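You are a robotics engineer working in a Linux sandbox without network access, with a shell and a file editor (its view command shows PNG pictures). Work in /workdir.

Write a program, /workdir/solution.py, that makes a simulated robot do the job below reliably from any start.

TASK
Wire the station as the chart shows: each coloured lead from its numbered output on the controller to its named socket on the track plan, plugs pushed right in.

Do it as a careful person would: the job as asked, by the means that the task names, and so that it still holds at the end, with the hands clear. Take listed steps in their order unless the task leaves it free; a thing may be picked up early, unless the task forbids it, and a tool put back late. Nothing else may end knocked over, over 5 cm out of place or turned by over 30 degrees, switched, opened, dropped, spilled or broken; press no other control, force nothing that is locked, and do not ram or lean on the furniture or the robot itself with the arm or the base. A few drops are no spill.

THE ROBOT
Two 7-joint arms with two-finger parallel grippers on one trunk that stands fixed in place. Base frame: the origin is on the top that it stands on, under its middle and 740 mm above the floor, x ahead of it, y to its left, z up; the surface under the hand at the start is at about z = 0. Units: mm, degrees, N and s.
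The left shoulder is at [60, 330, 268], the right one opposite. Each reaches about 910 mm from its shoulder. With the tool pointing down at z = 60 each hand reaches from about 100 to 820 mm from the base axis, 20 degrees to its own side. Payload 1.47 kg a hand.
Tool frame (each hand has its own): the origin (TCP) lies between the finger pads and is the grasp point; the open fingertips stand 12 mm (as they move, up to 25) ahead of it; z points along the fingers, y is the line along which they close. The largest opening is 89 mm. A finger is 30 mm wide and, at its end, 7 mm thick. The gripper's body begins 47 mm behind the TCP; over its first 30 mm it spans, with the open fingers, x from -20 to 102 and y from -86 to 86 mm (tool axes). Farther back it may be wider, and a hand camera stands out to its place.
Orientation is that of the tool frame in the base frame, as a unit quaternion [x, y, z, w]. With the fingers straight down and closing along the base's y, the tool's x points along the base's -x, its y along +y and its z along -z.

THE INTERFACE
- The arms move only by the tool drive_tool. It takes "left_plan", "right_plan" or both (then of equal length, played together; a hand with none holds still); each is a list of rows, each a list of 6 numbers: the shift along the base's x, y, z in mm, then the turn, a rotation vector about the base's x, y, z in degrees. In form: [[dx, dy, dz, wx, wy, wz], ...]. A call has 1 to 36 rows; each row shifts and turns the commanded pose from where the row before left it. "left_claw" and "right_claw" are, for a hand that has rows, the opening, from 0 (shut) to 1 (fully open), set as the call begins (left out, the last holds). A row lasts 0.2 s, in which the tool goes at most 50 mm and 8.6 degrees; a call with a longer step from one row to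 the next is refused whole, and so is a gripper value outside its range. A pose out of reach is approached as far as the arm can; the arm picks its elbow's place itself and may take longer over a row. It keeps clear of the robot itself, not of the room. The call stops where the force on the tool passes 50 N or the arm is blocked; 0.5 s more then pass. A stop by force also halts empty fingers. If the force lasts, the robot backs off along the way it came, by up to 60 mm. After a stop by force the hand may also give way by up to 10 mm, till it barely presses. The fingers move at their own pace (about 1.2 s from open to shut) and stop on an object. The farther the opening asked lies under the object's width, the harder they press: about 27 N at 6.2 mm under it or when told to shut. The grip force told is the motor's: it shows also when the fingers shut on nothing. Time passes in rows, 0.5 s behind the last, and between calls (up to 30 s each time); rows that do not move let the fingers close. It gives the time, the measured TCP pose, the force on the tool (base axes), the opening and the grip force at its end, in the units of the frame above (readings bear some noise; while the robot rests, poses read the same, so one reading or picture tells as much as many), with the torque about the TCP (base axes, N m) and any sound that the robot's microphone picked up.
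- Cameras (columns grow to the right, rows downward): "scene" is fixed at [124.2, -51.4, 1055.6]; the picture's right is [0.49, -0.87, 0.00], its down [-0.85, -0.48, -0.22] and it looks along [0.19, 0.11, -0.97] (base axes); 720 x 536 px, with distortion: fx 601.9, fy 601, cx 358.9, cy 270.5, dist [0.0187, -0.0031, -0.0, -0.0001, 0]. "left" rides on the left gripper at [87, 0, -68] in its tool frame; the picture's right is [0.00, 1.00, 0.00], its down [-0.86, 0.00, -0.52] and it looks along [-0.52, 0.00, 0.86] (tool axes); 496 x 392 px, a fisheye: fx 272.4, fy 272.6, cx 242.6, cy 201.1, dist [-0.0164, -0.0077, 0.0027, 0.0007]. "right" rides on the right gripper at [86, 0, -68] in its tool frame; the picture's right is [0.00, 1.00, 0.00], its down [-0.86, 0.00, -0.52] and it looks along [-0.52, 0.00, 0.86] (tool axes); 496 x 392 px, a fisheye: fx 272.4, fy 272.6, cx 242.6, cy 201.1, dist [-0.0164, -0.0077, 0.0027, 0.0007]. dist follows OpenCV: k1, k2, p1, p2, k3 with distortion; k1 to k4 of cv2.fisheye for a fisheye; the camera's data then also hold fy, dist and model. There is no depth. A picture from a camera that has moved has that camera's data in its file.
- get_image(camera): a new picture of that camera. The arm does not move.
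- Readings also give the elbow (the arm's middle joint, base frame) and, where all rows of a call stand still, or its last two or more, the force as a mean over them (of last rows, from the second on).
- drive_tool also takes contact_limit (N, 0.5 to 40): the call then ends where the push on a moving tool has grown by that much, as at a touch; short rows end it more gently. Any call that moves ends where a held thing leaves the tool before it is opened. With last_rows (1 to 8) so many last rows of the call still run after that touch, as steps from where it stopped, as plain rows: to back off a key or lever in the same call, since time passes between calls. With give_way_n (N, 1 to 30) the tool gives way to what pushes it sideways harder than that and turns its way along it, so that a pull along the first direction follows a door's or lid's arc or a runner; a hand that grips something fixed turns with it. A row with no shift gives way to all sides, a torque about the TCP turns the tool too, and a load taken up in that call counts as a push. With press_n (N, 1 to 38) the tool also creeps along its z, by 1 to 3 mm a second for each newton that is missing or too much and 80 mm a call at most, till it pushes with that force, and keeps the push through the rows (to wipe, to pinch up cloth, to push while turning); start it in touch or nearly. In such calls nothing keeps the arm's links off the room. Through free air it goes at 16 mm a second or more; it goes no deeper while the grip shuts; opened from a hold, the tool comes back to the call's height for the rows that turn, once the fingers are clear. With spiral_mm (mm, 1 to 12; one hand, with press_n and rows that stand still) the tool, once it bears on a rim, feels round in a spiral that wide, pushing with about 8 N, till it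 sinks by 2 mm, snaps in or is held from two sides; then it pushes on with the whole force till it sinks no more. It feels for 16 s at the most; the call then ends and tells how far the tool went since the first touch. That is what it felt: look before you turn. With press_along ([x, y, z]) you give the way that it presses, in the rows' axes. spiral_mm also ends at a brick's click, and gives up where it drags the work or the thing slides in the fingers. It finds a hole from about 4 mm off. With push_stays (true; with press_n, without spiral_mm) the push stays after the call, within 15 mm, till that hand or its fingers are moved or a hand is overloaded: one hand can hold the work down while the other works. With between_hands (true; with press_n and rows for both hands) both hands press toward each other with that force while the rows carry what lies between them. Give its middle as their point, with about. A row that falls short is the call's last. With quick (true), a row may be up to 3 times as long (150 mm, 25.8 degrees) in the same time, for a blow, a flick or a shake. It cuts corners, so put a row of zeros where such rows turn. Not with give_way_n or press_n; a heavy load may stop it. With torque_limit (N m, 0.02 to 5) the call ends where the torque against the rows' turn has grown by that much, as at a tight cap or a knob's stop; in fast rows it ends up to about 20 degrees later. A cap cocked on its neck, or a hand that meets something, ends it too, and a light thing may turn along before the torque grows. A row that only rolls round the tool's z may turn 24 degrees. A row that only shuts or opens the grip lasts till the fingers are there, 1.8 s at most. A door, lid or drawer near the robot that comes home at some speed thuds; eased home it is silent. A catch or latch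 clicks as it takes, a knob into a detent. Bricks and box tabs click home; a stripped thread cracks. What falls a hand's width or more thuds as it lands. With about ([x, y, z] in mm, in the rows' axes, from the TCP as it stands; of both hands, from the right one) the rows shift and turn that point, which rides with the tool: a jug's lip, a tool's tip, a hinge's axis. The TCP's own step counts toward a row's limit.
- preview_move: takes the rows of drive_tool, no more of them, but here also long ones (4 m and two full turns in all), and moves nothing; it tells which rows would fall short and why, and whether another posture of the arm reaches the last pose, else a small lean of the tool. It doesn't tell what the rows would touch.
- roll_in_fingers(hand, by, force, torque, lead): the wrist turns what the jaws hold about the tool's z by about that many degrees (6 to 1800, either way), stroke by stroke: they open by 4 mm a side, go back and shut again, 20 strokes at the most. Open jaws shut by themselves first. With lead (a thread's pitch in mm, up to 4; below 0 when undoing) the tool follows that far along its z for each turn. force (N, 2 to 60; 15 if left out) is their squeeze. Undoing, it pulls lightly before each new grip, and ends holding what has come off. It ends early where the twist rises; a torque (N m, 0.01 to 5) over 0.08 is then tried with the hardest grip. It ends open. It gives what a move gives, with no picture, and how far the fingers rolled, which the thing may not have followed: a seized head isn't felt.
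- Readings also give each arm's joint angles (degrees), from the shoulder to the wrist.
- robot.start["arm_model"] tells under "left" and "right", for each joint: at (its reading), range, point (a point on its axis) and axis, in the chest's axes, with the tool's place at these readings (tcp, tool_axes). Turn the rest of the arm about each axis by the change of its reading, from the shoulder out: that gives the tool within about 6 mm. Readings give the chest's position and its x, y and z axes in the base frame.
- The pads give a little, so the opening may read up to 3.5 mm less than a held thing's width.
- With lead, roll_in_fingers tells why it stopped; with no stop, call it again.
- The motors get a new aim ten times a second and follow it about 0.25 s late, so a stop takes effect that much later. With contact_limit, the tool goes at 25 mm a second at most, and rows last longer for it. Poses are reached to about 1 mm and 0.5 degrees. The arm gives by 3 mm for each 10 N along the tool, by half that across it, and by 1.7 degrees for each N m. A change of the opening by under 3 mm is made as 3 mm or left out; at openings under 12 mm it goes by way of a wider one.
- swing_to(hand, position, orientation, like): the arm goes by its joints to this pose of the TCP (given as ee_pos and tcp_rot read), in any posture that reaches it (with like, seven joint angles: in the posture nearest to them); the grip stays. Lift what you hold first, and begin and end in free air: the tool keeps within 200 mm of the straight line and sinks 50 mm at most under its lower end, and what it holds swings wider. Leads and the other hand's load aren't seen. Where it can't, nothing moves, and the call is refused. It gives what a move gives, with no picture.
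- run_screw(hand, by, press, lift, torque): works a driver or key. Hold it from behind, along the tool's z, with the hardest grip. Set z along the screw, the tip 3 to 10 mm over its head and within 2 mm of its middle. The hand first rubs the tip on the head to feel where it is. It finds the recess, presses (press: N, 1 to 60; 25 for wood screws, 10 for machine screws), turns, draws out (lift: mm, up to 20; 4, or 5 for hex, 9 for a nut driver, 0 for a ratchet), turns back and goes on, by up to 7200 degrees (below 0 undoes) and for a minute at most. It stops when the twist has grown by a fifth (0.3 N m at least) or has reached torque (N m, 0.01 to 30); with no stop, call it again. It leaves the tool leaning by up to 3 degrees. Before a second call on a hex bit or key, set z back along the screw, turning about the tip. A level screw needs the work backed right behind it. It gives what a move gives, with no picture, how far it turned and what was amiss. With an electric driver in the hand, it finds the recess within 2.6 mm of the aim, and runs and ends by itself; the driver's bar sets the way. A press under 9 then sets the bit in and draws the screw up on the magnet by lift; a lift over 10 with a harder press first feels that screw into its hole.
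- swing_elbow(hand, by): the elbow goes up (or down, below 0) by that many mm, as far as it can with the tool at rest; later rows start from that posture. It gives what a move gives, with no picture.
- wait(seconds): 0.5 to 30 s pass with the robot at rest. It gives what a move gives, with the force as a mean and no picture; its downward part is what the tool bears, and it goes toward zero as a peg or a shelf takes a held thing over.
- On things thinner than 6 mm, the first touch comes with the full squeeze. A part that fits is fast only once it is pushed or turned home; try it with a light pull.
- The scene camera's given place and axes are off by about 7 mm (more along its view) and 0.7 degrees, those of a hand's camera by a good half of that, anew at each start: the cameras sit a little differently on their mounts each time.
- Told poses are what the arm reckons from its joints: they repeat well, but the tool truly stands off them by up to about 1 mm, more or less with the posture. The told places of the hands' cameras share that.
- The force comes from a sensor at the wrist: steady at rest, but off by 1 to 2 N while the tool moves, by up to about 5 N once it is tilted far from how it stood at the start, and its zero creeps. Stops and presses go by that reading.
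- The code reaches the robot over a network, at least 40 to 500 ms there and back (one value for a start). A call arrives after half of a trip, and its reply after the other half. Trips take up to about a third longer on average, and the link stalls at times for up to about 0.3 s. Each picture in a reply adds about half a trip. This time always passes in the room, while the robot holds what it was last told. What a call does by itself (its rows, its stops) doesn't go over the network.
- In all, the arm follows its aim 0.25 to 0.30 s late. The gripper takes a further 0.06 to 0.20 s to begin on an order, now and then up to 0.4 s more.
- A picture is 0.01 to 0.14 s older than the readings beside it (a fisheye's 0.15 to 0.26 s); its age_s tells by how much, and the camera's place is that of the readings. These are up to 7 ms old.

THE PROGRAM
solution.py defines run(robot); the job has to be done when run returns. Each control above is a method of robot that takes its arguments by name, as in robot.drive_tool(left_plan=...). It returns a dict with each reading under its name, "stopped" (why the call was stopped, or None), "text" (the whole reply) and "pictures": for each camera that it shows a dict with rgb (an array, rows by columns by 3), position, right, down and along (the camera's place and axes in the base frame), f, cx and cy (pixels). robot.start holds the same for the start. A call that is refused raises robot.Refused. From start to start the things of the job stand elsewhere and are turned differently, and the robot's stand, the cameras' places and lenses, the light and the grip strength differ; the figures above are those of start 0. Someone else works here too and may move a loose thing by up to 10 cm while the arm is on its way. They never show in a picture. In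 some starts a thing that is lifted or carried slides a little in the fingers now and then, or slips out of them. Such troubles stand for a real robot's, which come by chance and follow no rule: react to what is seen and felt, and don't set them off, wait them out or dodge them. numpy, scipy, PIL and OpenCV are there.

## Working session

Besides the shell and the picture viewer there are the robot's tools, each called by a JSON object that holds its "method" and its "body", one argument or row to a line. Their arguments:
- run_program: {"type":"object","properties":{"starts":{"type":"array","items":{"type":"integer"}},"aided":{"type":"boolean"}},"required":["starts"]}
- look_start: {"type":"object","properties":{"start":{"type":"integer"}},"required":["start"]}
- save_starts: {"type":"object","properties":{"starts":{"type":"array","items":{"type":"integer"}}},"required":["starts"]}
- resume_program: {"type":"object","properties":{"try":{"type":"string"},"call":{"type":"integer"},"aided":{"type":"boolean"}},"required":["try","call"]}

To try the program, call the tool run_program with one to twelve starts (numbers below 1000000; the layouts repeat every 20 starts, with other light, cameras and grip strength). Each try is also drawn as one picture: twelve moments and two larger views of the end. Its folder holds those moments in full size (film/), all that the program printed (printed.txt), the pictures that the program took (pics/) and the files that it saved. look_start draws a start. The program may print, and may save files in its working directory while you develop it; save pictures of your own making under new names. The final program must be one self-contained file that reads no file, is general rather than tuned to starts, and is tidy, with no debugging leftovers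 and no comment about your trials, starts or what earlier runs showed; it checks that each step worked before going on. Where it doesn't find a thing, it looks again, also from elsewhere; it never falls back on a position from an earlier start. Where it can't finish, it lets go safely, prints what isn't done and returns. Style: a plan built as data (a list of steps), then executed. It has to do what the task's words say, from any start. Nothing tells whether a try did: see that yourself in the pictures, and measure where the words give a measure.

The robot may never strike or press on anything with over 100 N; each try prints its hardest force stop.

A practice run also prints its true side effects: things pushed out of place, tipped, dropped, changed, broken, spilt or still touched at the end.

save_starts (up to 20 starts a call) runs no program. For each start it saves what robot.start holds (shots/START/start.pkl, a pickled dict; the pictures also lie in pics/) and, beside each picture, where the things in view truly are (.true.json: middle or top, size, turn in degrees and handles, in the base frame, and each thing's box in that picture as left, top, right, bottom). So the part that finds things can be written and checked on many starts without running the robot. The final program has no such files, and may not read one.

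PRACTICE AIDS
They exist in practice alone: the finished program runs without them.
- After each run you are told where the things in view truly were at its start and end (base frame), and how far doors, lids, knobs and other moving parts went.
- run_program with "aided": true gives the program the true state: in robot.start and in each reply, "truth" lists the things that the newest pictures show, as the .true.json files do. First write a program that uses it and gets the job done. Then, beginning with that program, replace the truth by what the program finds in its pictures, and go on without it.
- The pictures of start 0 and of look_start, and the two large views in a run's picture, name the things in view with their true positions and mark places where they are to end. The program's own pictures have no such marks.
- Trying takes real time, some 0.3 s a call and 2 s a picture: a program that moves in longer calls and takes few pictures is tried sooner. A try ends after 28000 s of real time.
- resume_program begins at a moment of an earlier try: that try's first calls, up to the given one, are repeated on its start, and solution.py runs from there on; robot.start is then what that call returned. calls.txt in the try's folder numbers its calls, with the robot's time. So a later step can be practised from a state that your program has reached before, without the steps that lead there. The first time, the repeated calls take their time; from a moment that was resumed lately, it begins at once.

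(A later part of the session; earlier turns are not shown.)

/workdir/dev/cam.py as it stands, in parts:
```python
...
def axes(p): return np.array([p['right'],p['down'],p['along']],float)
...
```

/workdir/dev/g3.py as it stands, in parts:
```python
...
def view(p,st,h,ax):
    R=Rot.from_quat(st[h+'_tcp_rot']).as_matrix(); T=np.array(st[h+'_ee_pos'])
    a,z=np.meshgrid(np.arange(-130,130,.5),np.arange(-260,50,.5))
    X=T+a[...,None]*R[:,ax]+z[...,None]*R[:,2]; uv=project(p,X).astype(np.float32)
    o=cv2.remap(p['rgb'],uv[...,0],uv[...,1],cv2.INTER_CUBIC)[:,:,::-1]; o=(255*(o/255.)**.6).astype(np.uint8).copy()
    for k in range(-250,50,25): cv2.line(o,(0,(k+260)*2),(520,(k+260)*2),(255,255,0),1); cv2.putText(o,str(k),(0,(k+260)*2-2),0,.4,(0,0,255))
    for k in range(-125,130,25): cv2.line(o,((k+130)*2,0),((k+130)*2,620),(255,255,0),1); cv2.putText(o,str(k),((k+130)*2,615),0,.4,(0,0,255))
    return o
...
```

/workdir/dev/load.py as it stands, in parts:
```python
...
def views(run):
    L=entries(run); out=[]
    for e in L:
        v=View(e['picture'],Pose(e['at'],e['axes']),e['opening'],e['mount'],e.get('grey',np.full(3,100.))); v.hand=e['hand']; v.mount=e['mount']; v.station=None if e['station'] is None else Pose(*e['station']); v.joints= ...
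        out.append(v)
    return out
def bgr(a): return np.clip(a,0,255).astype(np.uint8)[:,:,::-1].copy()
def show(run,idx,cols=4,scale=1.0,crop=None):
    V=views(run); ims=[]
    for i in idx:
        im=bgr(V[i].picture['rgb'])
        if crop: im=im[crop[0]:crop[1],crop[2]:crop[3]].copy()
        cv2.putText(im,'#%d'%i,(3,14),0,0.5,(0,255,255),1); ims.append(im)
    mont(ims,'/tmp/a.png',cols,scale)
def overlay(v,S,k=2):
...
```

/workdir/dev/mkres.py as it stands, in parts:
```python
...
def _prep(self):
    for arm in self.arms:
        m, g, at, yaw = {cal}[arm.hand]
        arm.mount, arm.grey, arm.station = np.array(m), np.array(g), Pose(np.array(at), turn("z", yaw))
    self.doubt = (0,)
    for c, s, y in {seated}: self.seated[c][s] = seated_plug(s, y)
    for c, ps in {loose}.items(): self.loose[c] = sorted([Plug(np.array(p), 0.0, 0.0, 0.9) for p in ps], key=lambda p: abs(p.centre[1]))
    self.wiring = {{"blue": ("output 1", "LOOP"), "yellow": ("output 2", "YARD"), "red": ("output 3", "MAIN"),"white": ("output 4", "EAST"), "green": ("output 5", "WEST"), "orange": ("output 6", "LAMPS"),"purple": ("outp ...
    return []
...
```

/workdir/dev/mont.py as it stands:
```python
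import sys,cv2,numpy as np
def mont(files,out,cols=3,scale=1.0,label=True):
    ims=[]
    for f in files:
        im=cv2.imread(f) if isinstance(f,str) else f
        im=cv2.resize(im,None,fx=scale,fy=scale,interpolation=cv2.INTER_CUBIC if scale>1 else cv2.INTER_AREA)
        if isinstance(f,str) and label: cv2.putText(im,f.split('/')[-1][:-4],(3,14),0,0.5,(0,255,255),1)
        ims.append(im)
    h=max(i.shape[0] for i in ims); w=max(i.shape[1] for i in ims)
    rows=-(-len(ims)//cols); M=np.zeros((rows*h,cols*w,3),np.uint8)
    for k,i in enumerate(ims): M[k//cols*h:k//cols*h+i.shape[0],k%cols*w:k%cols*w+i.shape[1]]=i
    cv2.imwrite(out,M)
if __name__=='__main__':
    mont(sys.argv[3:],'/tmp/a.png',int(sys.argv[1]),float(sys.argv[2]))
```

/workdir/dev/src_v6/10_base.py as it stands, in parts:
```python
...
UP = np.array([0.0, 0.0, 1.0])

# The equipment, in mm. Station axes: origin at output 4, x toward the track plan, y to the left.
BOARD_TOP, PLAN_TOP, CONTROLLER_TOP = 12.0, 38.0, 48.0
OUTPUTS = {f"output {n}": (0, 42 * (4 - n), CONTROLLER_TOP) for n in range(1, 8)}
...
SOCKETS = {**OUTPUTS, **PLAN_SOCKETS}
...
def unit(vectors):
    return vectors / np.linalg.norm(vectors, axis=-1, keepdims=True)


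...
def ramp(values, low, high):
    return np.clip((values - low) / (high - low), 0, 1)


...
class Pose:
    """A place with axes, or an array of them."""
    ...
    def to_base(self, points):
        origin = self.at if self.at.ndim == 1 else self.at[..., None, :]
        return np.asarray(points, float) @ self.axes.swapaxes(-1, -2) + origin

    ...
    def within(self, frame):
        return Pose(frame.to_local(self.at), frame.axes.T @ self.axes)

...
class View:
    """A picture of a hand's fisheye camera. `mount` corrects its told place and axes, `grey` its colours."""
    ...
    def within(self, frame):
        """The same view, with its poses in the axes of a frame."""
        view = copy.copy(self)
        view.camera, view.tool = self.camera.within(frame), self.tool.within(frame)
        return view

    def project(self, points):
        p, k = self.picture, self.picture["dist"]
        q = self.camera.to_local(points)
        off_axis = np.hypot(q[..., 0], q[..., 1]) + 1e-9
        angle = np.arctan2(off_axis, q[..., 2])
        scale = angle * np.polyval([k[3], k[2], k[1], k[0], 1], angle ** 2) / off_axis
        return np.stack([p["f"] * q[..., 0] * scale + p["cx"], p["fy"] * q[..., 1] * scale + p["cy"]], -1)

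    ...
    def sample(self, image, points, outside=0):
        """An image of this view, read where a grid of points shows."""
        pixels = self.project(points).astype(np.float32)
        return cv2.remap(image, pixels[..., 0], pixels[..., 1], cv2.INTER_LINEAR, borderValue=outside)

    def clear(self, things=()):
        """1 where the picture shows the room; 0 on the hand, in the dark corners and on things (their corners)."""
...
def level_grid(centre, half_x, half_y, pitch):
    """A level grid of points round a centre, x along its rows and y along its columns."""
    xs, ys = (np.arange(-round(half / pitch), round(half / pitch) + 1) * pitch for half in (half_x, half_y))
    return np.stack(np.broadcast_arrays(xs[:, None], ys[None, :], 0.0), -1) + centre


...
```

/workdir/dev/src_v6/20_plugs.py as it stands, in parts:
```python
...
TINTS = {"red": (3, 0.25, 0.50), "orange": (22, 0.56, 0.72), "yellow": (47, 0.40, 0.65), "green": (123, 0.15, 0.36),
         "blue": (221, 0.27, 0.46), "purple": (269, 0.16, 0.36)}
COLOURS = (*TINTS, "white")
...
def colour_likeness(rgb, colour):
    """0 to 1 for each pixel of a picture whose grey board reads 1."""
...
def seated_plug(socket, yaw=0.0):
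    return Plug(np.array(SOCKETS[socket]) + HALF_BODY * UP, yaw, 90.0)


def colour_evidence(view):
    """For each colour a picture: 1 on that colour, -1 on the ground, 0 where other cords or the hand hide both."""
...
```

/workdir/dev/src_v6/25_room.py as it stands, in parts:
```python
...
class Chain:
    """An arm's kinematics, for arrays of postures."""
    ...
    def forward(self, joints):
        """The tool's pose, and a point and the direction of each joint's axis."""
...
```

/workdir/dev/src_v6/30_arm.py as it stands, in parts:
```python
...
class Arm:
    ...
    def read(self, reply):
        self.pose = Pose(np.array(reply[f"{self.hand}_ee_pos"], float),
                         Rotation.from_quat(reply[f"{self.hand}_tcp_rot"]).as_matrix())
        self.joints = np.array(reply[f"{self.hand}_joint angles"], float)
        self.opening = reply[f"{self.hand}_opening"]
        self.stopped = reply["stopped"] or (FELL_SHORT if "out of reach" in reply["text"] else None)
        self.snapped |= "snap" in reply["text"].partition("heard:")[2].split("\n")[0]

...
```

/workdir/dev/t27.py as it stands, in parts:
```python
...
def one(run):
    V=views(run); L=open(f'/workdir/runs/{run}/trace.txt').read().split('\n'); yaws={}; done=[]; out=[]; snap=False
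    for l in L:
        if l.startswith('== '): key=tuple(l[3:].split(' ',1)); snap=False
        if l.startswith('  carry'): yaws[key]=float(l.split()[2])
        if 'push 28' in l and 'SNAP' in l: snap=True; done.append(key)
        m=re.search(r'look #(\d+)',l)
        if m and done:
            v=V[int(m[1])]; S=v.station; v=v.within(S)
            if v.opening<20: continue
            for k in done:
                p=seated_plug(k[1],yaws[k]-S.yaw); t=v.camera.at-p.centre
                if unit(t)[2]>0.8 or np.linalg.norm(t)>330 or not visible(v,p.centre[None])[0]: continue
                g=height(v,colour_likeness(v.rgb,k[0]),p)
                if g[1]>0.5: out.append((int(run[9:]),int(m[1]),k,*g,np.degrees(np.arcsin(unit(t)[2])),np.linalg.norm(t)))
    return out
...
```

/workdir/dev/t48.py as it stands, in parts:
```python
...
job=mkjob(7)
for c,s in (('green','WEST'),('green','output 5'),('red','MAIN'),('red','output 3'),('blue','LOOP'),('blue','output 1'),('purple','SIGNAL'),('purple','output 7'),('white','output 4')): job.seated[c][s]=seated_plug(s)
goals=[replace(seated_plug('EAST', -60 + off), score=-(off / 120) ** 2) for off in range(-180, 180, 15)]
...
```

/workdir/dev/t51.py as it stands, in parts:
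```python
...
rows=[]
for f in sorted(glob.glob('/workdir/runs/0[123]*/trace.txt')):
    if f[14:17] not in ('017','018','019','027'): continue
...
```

```bash
cd /workdir/dev; cat > t52.py <<'E'
from load import *
import os
CH={'blue':('output 1','LOOP'),'yellow':('output 2','YARD'),'red':('output 3','MAIN'),'white':('output 4','EAST'),'green':('output 5','WEST'),'orange':('output 6','LAMPS'),'purple':('output 7','SIGNAL')}
sets=[]
for d in sorted(glob.glob('/workdir/runs/027_*')+glob.glob('/workdir/runs/032_*')):
    run=os.path.basename(d); lines=open(d+'/trace.txt').read().split('\n'); looks=[]; L=None
    for l in lines:
        m=re.search(r'look #(\d+)',l)
        if m: looks.append(int(m.group(1)))
        if l.startswith('  seated?'):
            if L is None: L=views(run)
            h=eval(l[9:].replace('inf','1e9'))
            vs=[L[i] for i in looks[-8:]]
            sets.append((run,h,[dict(picture=v.picture,tool=(v.tool.at,v.tool.axes),opening=v.opening,mount=v.mount,grey=v.grey,station=(v.station.at,v.station.axes)) for v in vs]))
pickle.dump(sets,open('set52.pkl','wb')); print(len(sets))
E
python3 t52.py
cat > t53.py <<'E'
from load import *
CH={'blue':('output 1','LOOP'),'yellow':('output 2','YARD'),'red':('output 3','MAIN'),'white':('output 4','EAST'),'green':('output 5','WEST'),'orange':('output 6','LAMPS'),'purple':('output 7','SIGNAL')}
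sets=pickle.load(open('set52.pkl','rb'))
def mk(e): return View(e['picture'],Pose(*e['tool']),e['opening'],e['mount'],e['grey']).within(Pose(*e['station']))
def fill(view,like,centre):
    across=np.array([UP,unit(np.cross(UP,view.camera.at-centre)),np.zeros(3)])
    return view.sample(like,centre+level_grid(np.array([3.,0,0]),8,4,1)@across).mean()
out=[]
for run,h,es in sets:
    V=[mk(e) for e in es]
    for c,socks in CH.items():
        lk=[colour_likeness(v.rgb,c)*v.clear() for v in V]
        for s in socks:
            if s not in h: continue
            offs=[(0,0)]+([(0,21),(0,-21),(-22,0),(22,0)] if s in OUTPUTS else [(0,24),(0,-24),(-24,0),(24,0)])
            for o in offs:
                p=seated_plug(s).centre+np.r_[o,0]
                m=sorted([fill(v,l,p) for v,l in zip(V,lk) if np.linalg.norm(v.camera.at-p)<330 and unit(v.camera.at-p)[2]<0.8],reverse=True)
                out.append((run,c,s,o,h[s],m))
pickle.dump(out,open('out53.pkl','wb'))
for c,socks in CH.items():
  for s in socks:
    for k in (0,1,2):
        pos=sorted((m[k],r[-3:]) for r,cc,ss,o,hh,m in out if ss==s and o==(0,0) and len(m)>k)
        neg=sorted((m[k] for r,cc,ss,o,hh,m in out if ss==s and o!=(0,0) and len(m)>k),reverse=True)
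        print(c,s,k,'pos',' '.join('%.2f(%s)'%p for p in pos[:4]),' med %.2f'%pos[len(pos)//2][0],'| neg',' '.join('%.2f'%n for n in neg[:3]))
E
python3 t53.py
```

```text
30
blue output 1 0 pos 1.00(101) 1.00(104) 1.00(105) 1.00(107)  med 1.00 | neg 0.58 0.58 0.58
blue output 1 1 pos 1.00(101) 1.00(104) 1.00(105) 1.00(107)  med 1.00 | neg 0.53 0.44 0.44
blue output 1 2 pos 1.00(101) 1.00(104) 1.00(105) 1.00(107)  med 1.00 | neg 0.13 0.07 0.06
blue LOOP 0 pos 0.92(137) 0.92(t97) 0.93(t94) 0.94(116)  med 1.00 | neg 0.96 0.89 0.88
blue LOOP 1 pos 0.56(107) 0.71(105) 0.79(t86) 0.81(t83)  med 0.96 | neg 0.69 0.68 0.66
blue LOOP 2 pos 0.53(107) 0.60(t97) 0.61(105) 0.64(t83)  med 0.86 | neg 0.17 0.13 0.11
yellow output 2 0 pos 1.00(101) 1.00(104) 1.00(105) 1.00(107)  med 1.00 | neg 0.46 0.45 0.44
yellow output 2 1 pos 1.00(101) 1.00(104) 1.00(105) 1.00(107)  med 1.00 | neg 0.38 0.38 0.37
yellow output 2 2 pos 1.00(t91) 1.00(t86) 1.00(114) 1.00(101)  med 1.00 | neg 0.00 0.00 0.00
yellow YARD 0 pos 0.97(t87) 0.98(115) 0.99(116) 0.99(t93)  med 1.00 | neg 0.93 0.90 0.88
yellow YARD 1 pos 0.81(t87) 0.82(t87) 0.83(t87) 0.84(t87)  med 0.99 | neg 0.71 0.65 0.61
yellow YARD 2 pos 0.56(114) 0.61(123) 0.63(123) 0.64(t93)  med 0.77 | neg 0.17 0.14 0.12
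red output 3 0 pos 1.00(101) 1.00(104) 1.00(105) 1.00(107)  med 1.00 | neg 0.85 0.83 0.82
red output 3 1 pos 1.00(101) 1.00(104) 1.00(105) 1.00(107)  med 1.00 | neg 0.20 0.17 0.15
red output 3 2 pos 1.00(101) 1.00(104) 1.00(105) 1.00(107)  med 1.00 | neg 0.10 0.05 0.05
red MAIN 0 pos 0.67(t94) 0.97(t93) 0.97(116) 0.97(t97)  med 1.00 | neg 0.79 0.73 0.72
red MAIN 1 pos 0.53(137) 0.57(t90) 0.63(t98) 0.65(t94)  med 0.92 | neg 0.52 0.51 0.50
red MAIN 2 pos 0.44(t94) 0.45(108) 0.47(t91) 0.49(t97)  med 0.65 | neg 0.46 0.39 0.34
white output 4 0 pos 1.00(101) 1.00(104) 1.00(105) 1.00(107)  med 1.00 | neg 0.75 0.75 0.75
white output 4 1 pos 0.99(t87) 1.00(t87) 1.00(t87) 1.00(t87)  med 1.00 | neg 0.66 0.54 0.52
white output 4 2 pos 0.99(t87) 0.99(114) 0.99(101) 0.99(t93)  med 1.00 | neg 0.33 0.28 0.27
white EAST 0 pos 0.37(115) 0.43(t90) 0.47(t98) 0.49(112)  med 0.65 | neg 0.74 0.70 0.70
white EAST 1 pos 0.26(t90) 0.27(105) 0.34(112) 0.36(115)  med 0.55 | neg 0.62 0.52 0.51
white EAST 2 pos 0.16(t90) 0.20(114) 0.21(105) 0.25(115)  med 0.37 | neg 0.50 0.47 0.37
green output 5 0 pos 0.00(123) 0.00(123) 1.00(101) 1.00(104)  med 1.00 | neg 0.79 0.79 0.77
green output 5 1 pos 0.00(123) 0.00(123) 0.99(t87) 0.99(t87)  med 1.00 | neg 0.52 0.47 0.46
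green output 5 2 pos 0.00(123) 0.00(123) 0.94(t87) 0.95(t87)  med 1.00 | neg 0.19 0.18 0.17
green WEST 0 pos 0.00(123) 0.88(t94) 0.97(114) 0.98(t97)  med 1.00 | neg 0.66 0.52 0.46
green WEST 1 pos 0.00(123) 0.76(t94) 0.88(114) 0.88(114)  med 0.99 | neg 0.29 0.27 0.25
green WEST 2 pos 0.00(123) 0.44(t94) 0.48(107) 0.51(t87)  med 0.95 | neg 0.11 0.10 0.09
orange output 6 0 pos 1.00(t83) 1.00(107) 1.00(114) 1.00(114)  med 1.00 | neg 0.44 0.43 0.42
orange output 6 1 pos 1.00(t87) 1.00(t87) 1.00(112) 1.00(114)  med 1.00 | neg 0.27 0.27 0.27
orange output 6 2 pos 0.99(t87) 0.99(t87) 0.99(t86) 0.99(123)  med 1.00 | neg 0.07 0.03 0.03
orange LAMPS 0 pos 1.00(t86) 1.00(116) 1.00(t99) 1.00(t90)  med 1.00 | neg 1.00 1.00 1.00
orange LAMPS 1 pos 0.95(123) 0.99(123) 0.99(116) 1.00(108)  med 1.00 | neg 0.46 0.45 0.45
orange LAMPS 2 pos 0.83(123) 0.89(123) 0.96(109) 0.96(112)  med 0.99 | neg 0.13 0.12 0.08
purple output 7 0 pos 1.00(101) 1.00(104) 1.00(105) 1.00(107)  med 1.00 | neg 0.80 0.77 0.75
purple output 7 1 pos 1.00(t97) 1.00(t83) 1.00(137) 1.00(108)  med 1.00 | neg 0.46 0.44 0.43
purple output 7 2 pos 1.00(137) 1.00(t87) 1.00(t87) 1.00(t97)  med 1.00 | neg 0.07 0.06 0.05
purple SIGNAL 0 pos 0.92(105) 0.93(115) 0.95(t93) 0.95(116)  med 1.00 | neg 0.73 0.71 0.70
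purple SIGNAL 1 pos 0.89(115) 0.89(t93) 0.91(116) 0.91(105)  med 0.98 | neg 0.29 0.26 0.26
purple SIGNAL 2 pos 0.83(115) 0.85(t93) 0.87(105) 0.88(t87)  med 0.95 | neg 0.17 0.14 0.10
```

```bash
cd /workdir/dev; cat > t54.py <<'E'
exec(open('t53.py').read().split('out=[]')[0])
for run,h,es in sets:
    V=[mk(e) for e in es]
    lk=[colour_likeness(v.rgb,'white')*v.clear() for v in V]
    row=[]
    P=[seated_plug('EAST').centre,seated_plug('WEST').centre,seated_plug('output 5').centre]+[np.array([x,y,51.]) for x,y in ((113,45),(113,130),(150,60),(185,50),(190,-30),(190,-130),(100,-130))]
    for p in P:
        m=sorted([fill(v,l,p) for v,l in zip(V,lk) if np.linalg.norm(v.camera.at-p)<330 and unit(v.camera.at-p)[2]<0.8],reverse=True)
        row.append('%.2f'%m[2])
    print(run,len(m),*row)
E
python3 t54.py
```

```text
Traceback (most recent call last):
  File "/workdir/dev/t54.py", line 9, in <module>
    row.append('%.2f'%m[2])
                      ~^^^
IndexError: list index out of range
```

```bash
cd /workdir/dev; sed -i "s/row.append('%.2f'%m\[2\])/row.append('%.2f(%d)'%((m+[0,0,0])[2],len(m)))/" t54.py; python3 t54.py; python3 - <<'E'
import pickle,collections
out=pickle.load(open('/workdir/dev/out53.pkl','rb'))
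d=collections.defaultdict(list)
for r,c,s,o,h,m in out:
    if o==(0,0): d[s].append(len(m))
print({s:(min(v),max(v)) for s,v in d.items()})
E
```

```text
027_start80 5 0.42(6) 0.00(5) 0.00(7) 0.02(6) 0.10(5) 0.14(5) 0.00(4) 0.00(2) 0.00(3) 0.25(5)
027_start82 5 0.38(6) 0.00(6) 0.00(7) 0.01(6) 0.06(5) 0.09(5) 0.00(4) 0.00(3) 0.00(3) 0.24(5)
027_start83 5 0.38(5) 0.00(5) 0.00(7) 0.03(6) 0.12(5) 0.00(5) 0.00(3) 0.00(2) 0.00(3) 0.30(5)
027_start86 5 0.32(5) 0.00(6) 0.00(7) 0.01(6) 0.09(5) 0.23(5) 0.00(3) 0.00(4) 0.00(3) 0.28(5)
027_start87 5 0.41(6) 0.00(5) 0.00(7) 0.18(6) 0.21(5) 0.27(5) 0.01(4) 0.00(2) 0.00(3) 0.50(5)
027_start87 5 0.15(6) 0.00(5) 0.00(7) 0.35(6) 0.32(5) 0.23(5) 0.02(4) 0.00(2) 0.00(3) 0.53(5)
027_start87 5 0.18(6) 0.00(5) 0.00(7) 0.40(6) 0.30(5) 0.26(5) 0.05(4) 0.00(2) 0.01(3) 0.50(5)
027_start87 5 0.16(6) 0.00(5) 0.01(7) 0.33(6) 0.32(5) 0.24(5) 0.02(4) 0.00(2) 0.00(3) 0.51(5)
027_start87 5 0.19(6) 0.00(5) 0.01(7) 0.32(6) 0.29(5) 0.25(5) 0.01(4) 0.00(2) 0.00(3) 0.53(5)
027_start90 5 0.16(6) 0.00(6) 0.00(7) 0.08(6) 0.16(5) 0.20(5) 0.00(4) 0.00(4) 0.00(3) 0.33(5)
027_start91 5 0.27(5) 0.00(6) 0.00(7) 0.00(6) 0.15(5) 0.17(6) 0.00(4) 0.00(4) 0.00(3) 0.16(5)
027_start93 5 0.61(6) 0.00(6) 0.00(7) 0.13(6) 0.14(5) 0.14(5) 0.02(4) 0.00(3) 0.00(3) 0.39(5)
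027_start94 5 0.49(5) 0.00(6) 0.00(7) 0.03(6) 0.07(5) 0.10(5) 0.00(3) 0.02(4) 0.00(3) 0.22(5)
027_start97 5 0.30(6) 0.00(6) 0.00(7) 0.01(6) 0.10(5) 0.14(5) 0.00(4) 0.00(3) 0.00(3) 0.24(5)
027_start98 5 0.35(6) 0.00(5) 0.00(7) 0.01(6) 0.12(5) 0.15(5) 0.00(4) 0.00(3) 0.00(3) 0.15(5)
027_start99 5 0.37(6) 0.00(6) 0.00(7) 0.09(6) 0.06(5) 0.17(5) 0.00(4) 0.00(4) 0.00(3) 0.25(5)
032_start101 5 0.49(6) 0.00(6) 0.00(7) 0.11(6) 0.12(5) 0.14(5) 0.00(4) 0.00(3) 0.00(3) 0.30(5)
032_start104 5 0.54(6) 0.00(5) 0.00(7) 0.03(6) 0.14(5) 0.19(5) 0.00(4) 0.00(2) 0.00(3) 0.26(5)
032_start105 5 0.21(5) 0.00(6) 0.00(7) 0.05(6) 0.17(5) 0.18(5) 0.00(3) 0.00(2) 0.00(3) 0.32(5)
032_start107 5 0.30(6) 0.00(5) 0.00(7) 0.11(6) 0.18(5) 0.19(5) 0.00(4) 0.00(2) 0.00(3) 0.32(5)
032_start108 5 0.34(6) 0.00(6) 0.00(7) 0.03(6) 0.13(5) 0.16(5) 0.00(4) 0.00(3) 0.00(3) 0.18(5)
032_start109 5 0.65(6) 0.00(5) 0.00(7) 0.05(6) 0.24(5) 0.18(5) 0.00(4) 0.00(2) 0.00(3) 0.29(5)
032_start112 5 0.31(6) 0.00(5) 0.00(7) 0.04(6) 0.19(5) 0.15(5) 0.00(4) 0.00(3) 0.00(3) 0.26(5)
032_start114 5 0.29(6) 0.00(6) 0.00(7) 0.03(6) 0.16(5) 0.06(6) 0.00(4) 0.00(4) 0.00(3) 0.20(5)
032_start114 5 0.20(6) 0.00(6) 0.00(7) 0.02(6) 0.17(5) 0.06(6) 0.01(5) 0.00(4) 0.00(3) 0.25(5)
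032_start115 5 0.25(6) 0.00(6) 0.00(7) 0.08(6) 0.10(5) 0.14(5) 0.00(4) 0.00(4) 0.00(3) 0.19(5)
032_start116 5 0.54(6) 0.00(6) 0.00(7) 0.01(6) 0.09(5) 0.10(5) 0.00(4) 0.00(2) 0.00(3) 0.28(5)
032_start123 5 0.49(6) 0.06(6) 0.20(7) 0.22(6) 0.09(5) 0.00(5) 0.00(4) 0.00(4) 0.00(3) 0.13(5)
032_start123 5 0.71(6) 0.00(6) 0.21(7) 0.23(6) 0.13(5) 0.00(5) 0.00(4) 0.00(4) 0.00(3) 0.27(5)
032_start137 5 0.39(5) 0.00(6) 0.00(7) 0.00(6) 0.17(5) 0.14(5) 0.00(3) 0.00(2) 0.00(3) 0.24(5)
{'output 1': (5, 5), 'LOOP': (8, 8), 'output 2': (5, 6), 'YARD': (3, 4), 'output 3': (7, 7), 'MAIN': (8, 8), 'output 4': (6, 7), 'EAST': (5, 6), 'output 5': (7, 7), 'WEST': (5, 6), 'output 6': (5, 6), 'LAMPS': (3, 4), 'output 7': (5, 6), 'SIGNAL': (4, 5)}
```

```bash
cd /workdir/dev; cat > t55.py <<'E'
exec(open('t53.py').read().split('out=[]')[0])
def likes(v):
    L={c:colour_likeness(v.rgb,c) for c in COLOURS}
    others=np.max([L[c] for c in TINTS],0)
    L['white']=ramp(v.rgb.max(2),0.5,0.85)*(1-others)
    return {c:np.float32(l*v.clear()) for c,l in L.items()}
def mouth(view,like,p): return view.sample(like,level_grid(p-12*UP,4,4,1)).mean()
out=[]
for run,h,es in sets:
    V=[mk(e) for e in es]; LL=[likes(v) for v in V]
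    def ms(c,p): return sorted([mouth(v,l[c],p) for v,l in zip(V,LL) if np.linalg.norm(v.camera.at-p)<330 and unit(v.camera.at-p)[2]<0.8],reverse=True)
    for c,socks in CH.items():
        for s in socks:
            if s not in h: continue
            for o in [(0,0)]+([(0,21),(0,-21),(-22,0),(22,0)] if s in OUTPUTS else [(0,24),(0,-24),(-24,0),(24,0)]):
                out.append((run,c,s,o,h[s],ms(c,seated_plug(s).centre+np.r_[o,0])))
    if '123' in run: print('white at empty', [np.round(ms('white',seated_plug(s).centre),2) for s in ('WEST','output 5')])
for c,socks in CH.items():
  for s in socks:
    for k in (1,2):
        pos=sorted((m[k],r[-3:]) for r,cc,ss,o,hh,m in out if ss==s and o==(0,0) and len(m)>k)
        neg=sorted((m[k] for r,cc,ss,o,hh,m in out if ss==s and o!=(0,0) and len(m)>k),reverse=True)
        print(c,s,k,'pos',' '.join('%.2f(%s)'%p for p in pos[:4]),' med %.2f'%pos[len(pos)//2][0],'| neg',' '.join('%.2f'%n for n in neg[:3]))
E
python3 t55.py
```

```text
white at empty [array([0.47, 0.21, 0.16, 0.12, 0.08, 0.05], dtype=float32), array([0.88, 0.76, 0.61, 0.5 , 0.45, 0.31, 0.23], dtype=float32)]
white at empty [array([0.12, 0.07, 0.03, 0.03, 0.02, 0.01], dtype=float32), array([0.88, 0.61, 0.55, 0.5 , 0.4 , 0.38, 0.34], dtype=float32)]
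blue output 1 1 pos 0.98(t80) 0.99(116) 0.99(t87) 0.99(t90)  med 1.00 | neg 0.23 0.21 0.20
blue output 1 2 pos 0.97(115) 0.97(t87) 0.97(116) 0.98(t80)  med 0.99 | neg 0.03 0.03 0.02
blue LOOP 1 pos 0.61(t90) 0.69(t94) 0.78(t80) 0.79(116)  med 0.88 | neg 0.46 0.35 0.24
blue LOOP 2 pos 0.49(105) 0.49(116) 0.54(115) 0.54(t83)  med 0.78 | neg 0.20 0.19 0.18
yellow output 2 1 pos 0.93(t80) 0.95(t90) 0.96(t99) 0.99(t83)  med 1.00 | neg 0.37 0.29 0.29
yellow output 2 2 pos 0.83(t99) 0.84(115) 0.87(t90) 0.89(116)  med 0.96 | neg 0.00 0.00 0.00
yellow YARD 1 pos 0.55(t99) 0.77(115) 0.81(t87) 0.81(t87)  med 0.94 | neg 0.62 0.43 0.33
yellow YARD 2 pos 0.51(t99) 0.60(t87) 0.61(t87) 0.62(t87)  med 0.84 | neg 0.00 0.00 0.00
red output 3 1 pos 0.96(t80) 0.97(t90) 0.98(105) 0.98(t83)  med 1.00 | neg 0.57 0.45 0.25
red output 3 2 pos 0.81(115) 0.82(t99) 0.87(105) 0.91(108)  med 0.97 | neg 0.05 0.02 0.02
red MAIN 1 pos 0.80(t87) 0.88(t90) 0.92(t80) 0.93(137)  med 0.98 | neg 0.78 0.74 0.74
red MAIN 2 pos 0.59(t90) 0.60(t87) 0.79(123) 0.89(t80)  med 0.96 | neg 0.31 0.27 0.24
white output 4 1 pos 0.84(115) 0.87(t87) 0.89(108) 0.89(t90)  med 0.98 | neg 0.99 0.99 0.99
white output 4 2 pos 0.65(101) 0.80(115) 0.84(t99) 0.85(t87)  med 0.94 | neg 0.98 0.98 0.98
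white EAST 1 pos 0.68(105) 0.69(115) 0.69(t99) 0.75(101)  med 0.90 | neg 1.00 1.00 1.00
white EAST 2 pos 0.47(105) 0.55(t99) 0.57(115) 0.61(101)  med 0.86 | neg 1.00 1.00 1.00
green output 5 1 pos 0.00(123) 0.00(123) 0.94(108) 0.95(t87)  med 0.99 | neg 0.34 0.30 0.30
green output 5 2 pos 0.00(123) 0.00(123) 0.91(115) 0.91(t99)  med 0.96 | neg 0.10 0.10 0.09
green WEST 1 pos 0.00(123) 0.39(t91) 0.56(123) 0.58(t87)  med 0.93 | neg 0.59 0.54 0.52
green WEST 2 pos 0.00(123) 0.05(t83) 0.10(t87) 0.21(t91)  med 0.52 | neg 0.12 0.09 0.06
orange output 6 1 pos 0.84(t99) 0.87(105) 0.87(t83) 0.88(108)  med 0.97 | neg 0.31 0.30 0.29
orange output 6 2 pos 0.70(t90) 0.79(115) 0.80(108) 0.81(t99)  med 0.94 | neg 0.03 0.00 0.00
orange LAMPS 1 pos 0.85(t83) 0.88(115) 0.91(t90) 0.91(t80)  med 0.96 | neg 0.53 0.51 0.50
orange LAMPS 2 pos 0.76(t99) 0.79(t80) 0.83(t83) 0.85(t90)  med 0.93 | neg 0.00 0.00 0.00
purple output 7 1 pos 0.96(t83) 0.97(108) 0.97(t99) 0.98(105)  med 1.00 | neg 0.13 0.13 0.13
purple output 7 2 pos 0.84(t90) 0.91(t99) 0.94(115) 0.95(116)  med 0.99 | neg 0.00 0.00 0.00
purple SIGNAL 1 pos 0.64(105) 0.65(101) 0.65(t99) 0.71(115)  med 0.90 | neg 0.65 0.46 0.44
purple SIGNAL 2 pos 0.55(105) 0.56(101) 0.56(t99) 0.58(115)  med 0.84 | neg 0.04 0.00 0.00
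```

```bash
cd /workdir/dev; cat > t56.py <<'E'
exec(open('t53.py').read().split('out=[]')[0])
out=[]
for run,h,es in sets:
    V=[mk(e) for e in es]; LL=[{c:np.maximum(e,0) for c,e in colour_evidence(v).items()} for v in V]
    def ms(c,p): return [fill(v,l[c],p) for v,l in zip(V,LL) if np.linalg.norm(v.camera.at-p)<330 and unit(v.camera.at-p)[2]<0.8]
    for c,socks in CH.items():
        for s in socks:
            if s not in h: continue
            for o in [(0,0)]+([(0,21),(0,-21),(-22,0),(22,0)] if s in OUTPUTS else [(0,24),(0,-24),(-24,0),(24,0)]):
                out.append((run,c,s,o,h[s],ms(c,seated_plug(s).centre+np.r_[o,0])))
    if '123' in run: print('white at empty', [np.round(ms('white',seated_plug(s).centre),2) for s in ('WEST','output 5')])
for c,socks in CH.items():
  for s in socks:
    for k in (50,):
        pos=sorted((np.percentile(m,k),r[-3:]) for r,cc,ss,o,hh,m in out if ss==s and o==(0,0) and len(m))
        neg=sorted((np.percentile(m,k) for r,cc,ss,o,hh,m in out if ss==s and o!=(0,0) and len(m)),reverse=True)
        print(c,s,k,'pos',' '.join('%.2f(%s)'%p for p in pos[:4]),' med %.2f'%pos[len(pos)//2][0],'| neg',' '.join('%.2f'%n for n in neg[:3]))
E
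python3 t56.py
```

```text
white at empty [array([0.79, 0.99, 0.93, 1.  , 1.  , 1.  ], dtype=float32), array([1.  , 0.24, 0.29, 0.84, 0.41, 0.22, 0.29], dtype=float32)]
white at empty [array([1.  , 1.  , 0.99, 1.  , 0.99, 0.99], dtype=float32), array([1.  , 0.24, 0.31, 0.76, 0.62, 0.11, 0.3 ], dtype=float32)]
blue output 1 50 pos 1.00(101) 1.00(104) 1.00(105) 1.00(107)  med 1.00 | neg 0.11 0.05 0.04
blue LOOP 50 pos 0.35(t97) 0.39(137) 0.46(107) 0.50(123)  med 0.62 | neg 0.19 0.06 0.04
yellow output 2 50 pos 1.00(t87) 1.00(123) 1.00(t86) 1.00(t91)  med 1.00 | neg 0.00 0.00 0.00
yellow YARD 50 pos 0.70(123) 0.73(123) 0.77(114) 0.77(t93)  med 0.94 | neg 0.39 0.33 0.29
red output 3 50 pos 0.98(t87) 0.99(t87) 0.99(t87) 0.99(t87)  med 1.00 | neg 0.02 0.01 0.01
red MAIN 50 pos 0.30(137) 0.40(t91) 0.40(t94) 0.41(108)  med 0.50 | neg 0.15 0.15 0.14
white output 4 50 pos 1.00(115) 1.00(t87) 1.00(101) 1.00(108)  med 1.00 | neg 0.89 0.88 0.88
white EAST 50 pos 0.96(t97) 0.99(t82) 1.00(107) 1.00(t98)  med 1.00 | neg 1.00 1.00 1.00
green output 5 50 pos 0.00(123) 0.00(123) 0.86(t87) 0.89(t87)  med 1.00 | neg 0.12 0.11 0.11
green WEST 50 pos 0.00(123) 0.31(t94) 0.46(107) 0.48(t86)  med 0.71 | neg 0.08 0.08 0.07
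orange output 6 50 pos 0.93(t87) 0.94(t87) 0.95(t87) 0.95(t87)  med 0.99 | neg 0.03 0.01 0.01
orange LAMPS 50 pos 0.90(123) 0.91(123) 0.97(109) 0.97(116)  med 1.00 | neg 0.22 0.21 0.19
purple output 7 50 pos 0.99(137) 1.00(t87) 1.00(t87) 1.00(t97)  med 1.00 | neg 0.04 0.03 0.03
purple SIGNAL 50 pos 0.84(115) 0.85(t93) 0.85(105) 0.88(116)  med 0.94 | neg 0.13 0.10 0.08
```

```bash
cd /workdir/dev; cat > t57.py <<'E'
from load import *
import os
res=[]
for d in sorted(glob.glob('/workdir/runs/'+sys.argv[1])):
    run=os.path.basename(d); lines=open(d+'/trace.txt').read().split('\n'); V=views(run); cur=None; last=None
    for l in lines+['== end']:
        m=re.search(r'look #(\d+)',l)
        if m: last=int(m.group(1))
        if l.startswith('== ') or l.startswith('  fits'):
            if cur and last is not None and not l.startswith('  fits'):
                v=V[last]; c=cur.split()[1] if cur.split()[1]!='press' else cur.split()[2]
                if 15<v.opening<30:
                    lk=colour_likeness(v.rgb,c)
                    g=v.tool.to_base(np.stack(np.meshgrid([0.],np.arange(-10,10.1,.5),np.arange(-25,20,1.)),-1).reshape(41,45,3)) 
                    s=v.sample(lk,g)
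                    res.append((float(s.mean()),run,last,cur,bgr(v.picture['rgb'])))
            cur=l if l.startswith('== ') else None
res.sort(key=lambda r:-r[0]); res=[r for r in res if 'white' not in r[3]]
print(len(res),[round(r[0],2) for r in res[:40]])
ims=[]
for r in res[:15]:
    im=r[4][100:,100:400].copy(); cv2.putText(im,r[1][-3:]+' '+r[3][3:],(3,14),0,.5,(0,255,255)); ims.append(im)
mont(ims,'/tmp/a.png',5,1.2)
E
python3 t57.py '032*'
```

```text
140 [0.12, 0.11, 0.07, 0.07, 0.07, 0.06, 0.06, 0.06, 0.06, 0.06, 0.06, 0.05, 0.05, 0.05, 0.05, 0.05, 0.05, 0.04, 0.04, 0.04, 0.04, 0.04, 0.04, 0.04, 0.04, 0.04, 0.04, 0.04, 0.04, 0.04, 0.03, 0.03, 0.02, 0.02, 0.02, 0.02, 0.02, 0.02, 0.02, 0.02]
```

View /tmp/a.png

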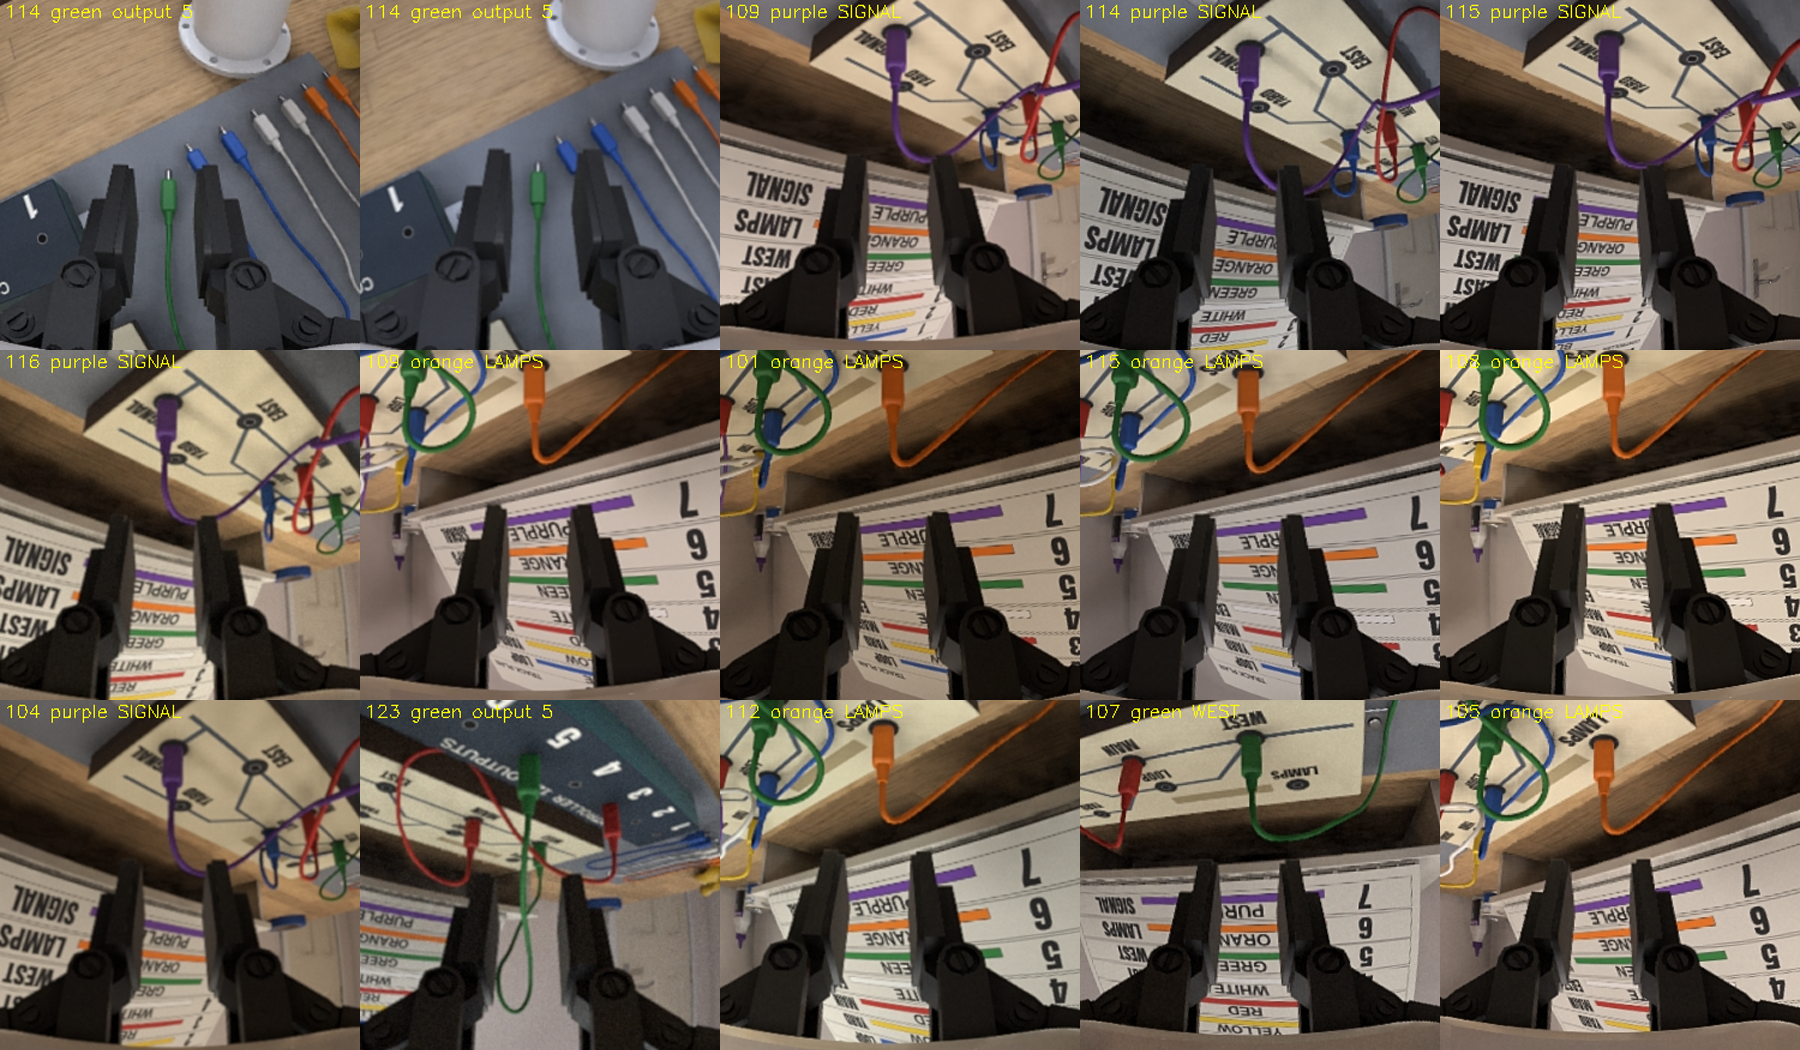

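```bash
cd /workdir/dev; cat > t58.py <<'E'
from load import *
V=views('032_start123')
v=V[38].within(V[38].station)
print('tcp',v.tool.at,'cam',v.camera.at,'stance',v.tool.stance)
# plane through the two sockets: intersect ray of arch top by search
a=np.array(SOCKETS['output 5'],float); b=np.array(SOCKETS['WEST'],float)
for t in np.linspace(0,1,6):
    print(t,[ (z,v.project(np.r_[(a+(b-a)*t)[:2],z]).round().tolist()) for z in (100,130,160,190)])
im=bgr(V[38].picture['rgb']*1.3)[120:392,140:340]
cv2.imwrite('/tmp/a.png',cv2.resize(im,None,fx=4,fy=4,interpolation=cv2.INTER_CUBIC))
st=pickle.load(open(glob.glob('/workdir/shots/*/start.pkl')[0],'rb'))
ch=Chain(st,'left'); S=V[38].station
J=np.linspace(V[38].joints,V[39].joints,9)
for j in J:
    t=ch.forward(j)[0].within(S); print(t.at.round(), t.to_base([0,0,25]).round(), t.axes[:,2].round(2))
E
python3 t58.py
```

```text
tcp [-31.11 -73.19 154.44] cam [-109.   -150.05  155.59] stance [-31.11 -73.19 154.44  45.12 -34.95]
0.0 [(100, [241.0, 220.0]), (130, [241.0, 270.0]), (160, [240.0, 322.0]), (190, [240.0, 374.0])]
0.2 [(100, [244.0, 236.0]), (130, [244.0, 278.0]), (160, [244.0, 321.0]), (190, [244.0, 363.0])]
0.4 [(100, [246.0, 248.0]), (130, [246.0, 283.0]), (160, [246.0, 320.0]), (190, [246.0, 356.0])]
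0.6000000000000001 [(100, [247.0, 256.0]), (130, [247.0, 287.0]), (160, [248.0, 319.0]), (190, [248.0, 350.0])]
0.8 [(100, [249.0, 263.0]), (130, [249.0, 291.0]), (160, [249.0, 319.0]), (190, [249.0, 346.0])]
1.0 [(100, [249.0, 268.0]), (130, [250.0, 293.0]), (160, [250.0, 318.0]), (190, [250.0, 343.0])]
[-31. -73. 155.] [-21. -63. 134.] [ 0.4   0.41 -0.82]
[ 13. -41. 169.] [ 21. -30. 147.] [ 0.33  0.42 -0.85]
[ 48.  -3. 177.] [ 54.   8. 156.] [ 0.24  0.42 -0.87]
[ 73.  38. 181.] [ 77.  48. 158.] [ 0.15  0.4  -0.9 ]
[ 89.  78. 180.] [ 90.  87. 156.] [ 0.06  0.36 -0.93]
[ 95. 116. 174.] [ 94. 123. 150.] [-0.03  0.3  -0.95]
[ 93. 148. 165.] [ 90. 154. 141.] [-0.12  0.22 -0.97]
[ 84. 173. 154.] [ 80. 176. 130.] [-0.19  0.11 -0.97]
[ 71. 190. 142.] [ 65. 190. 118.] [-0.26 -0.   -0.97]
```

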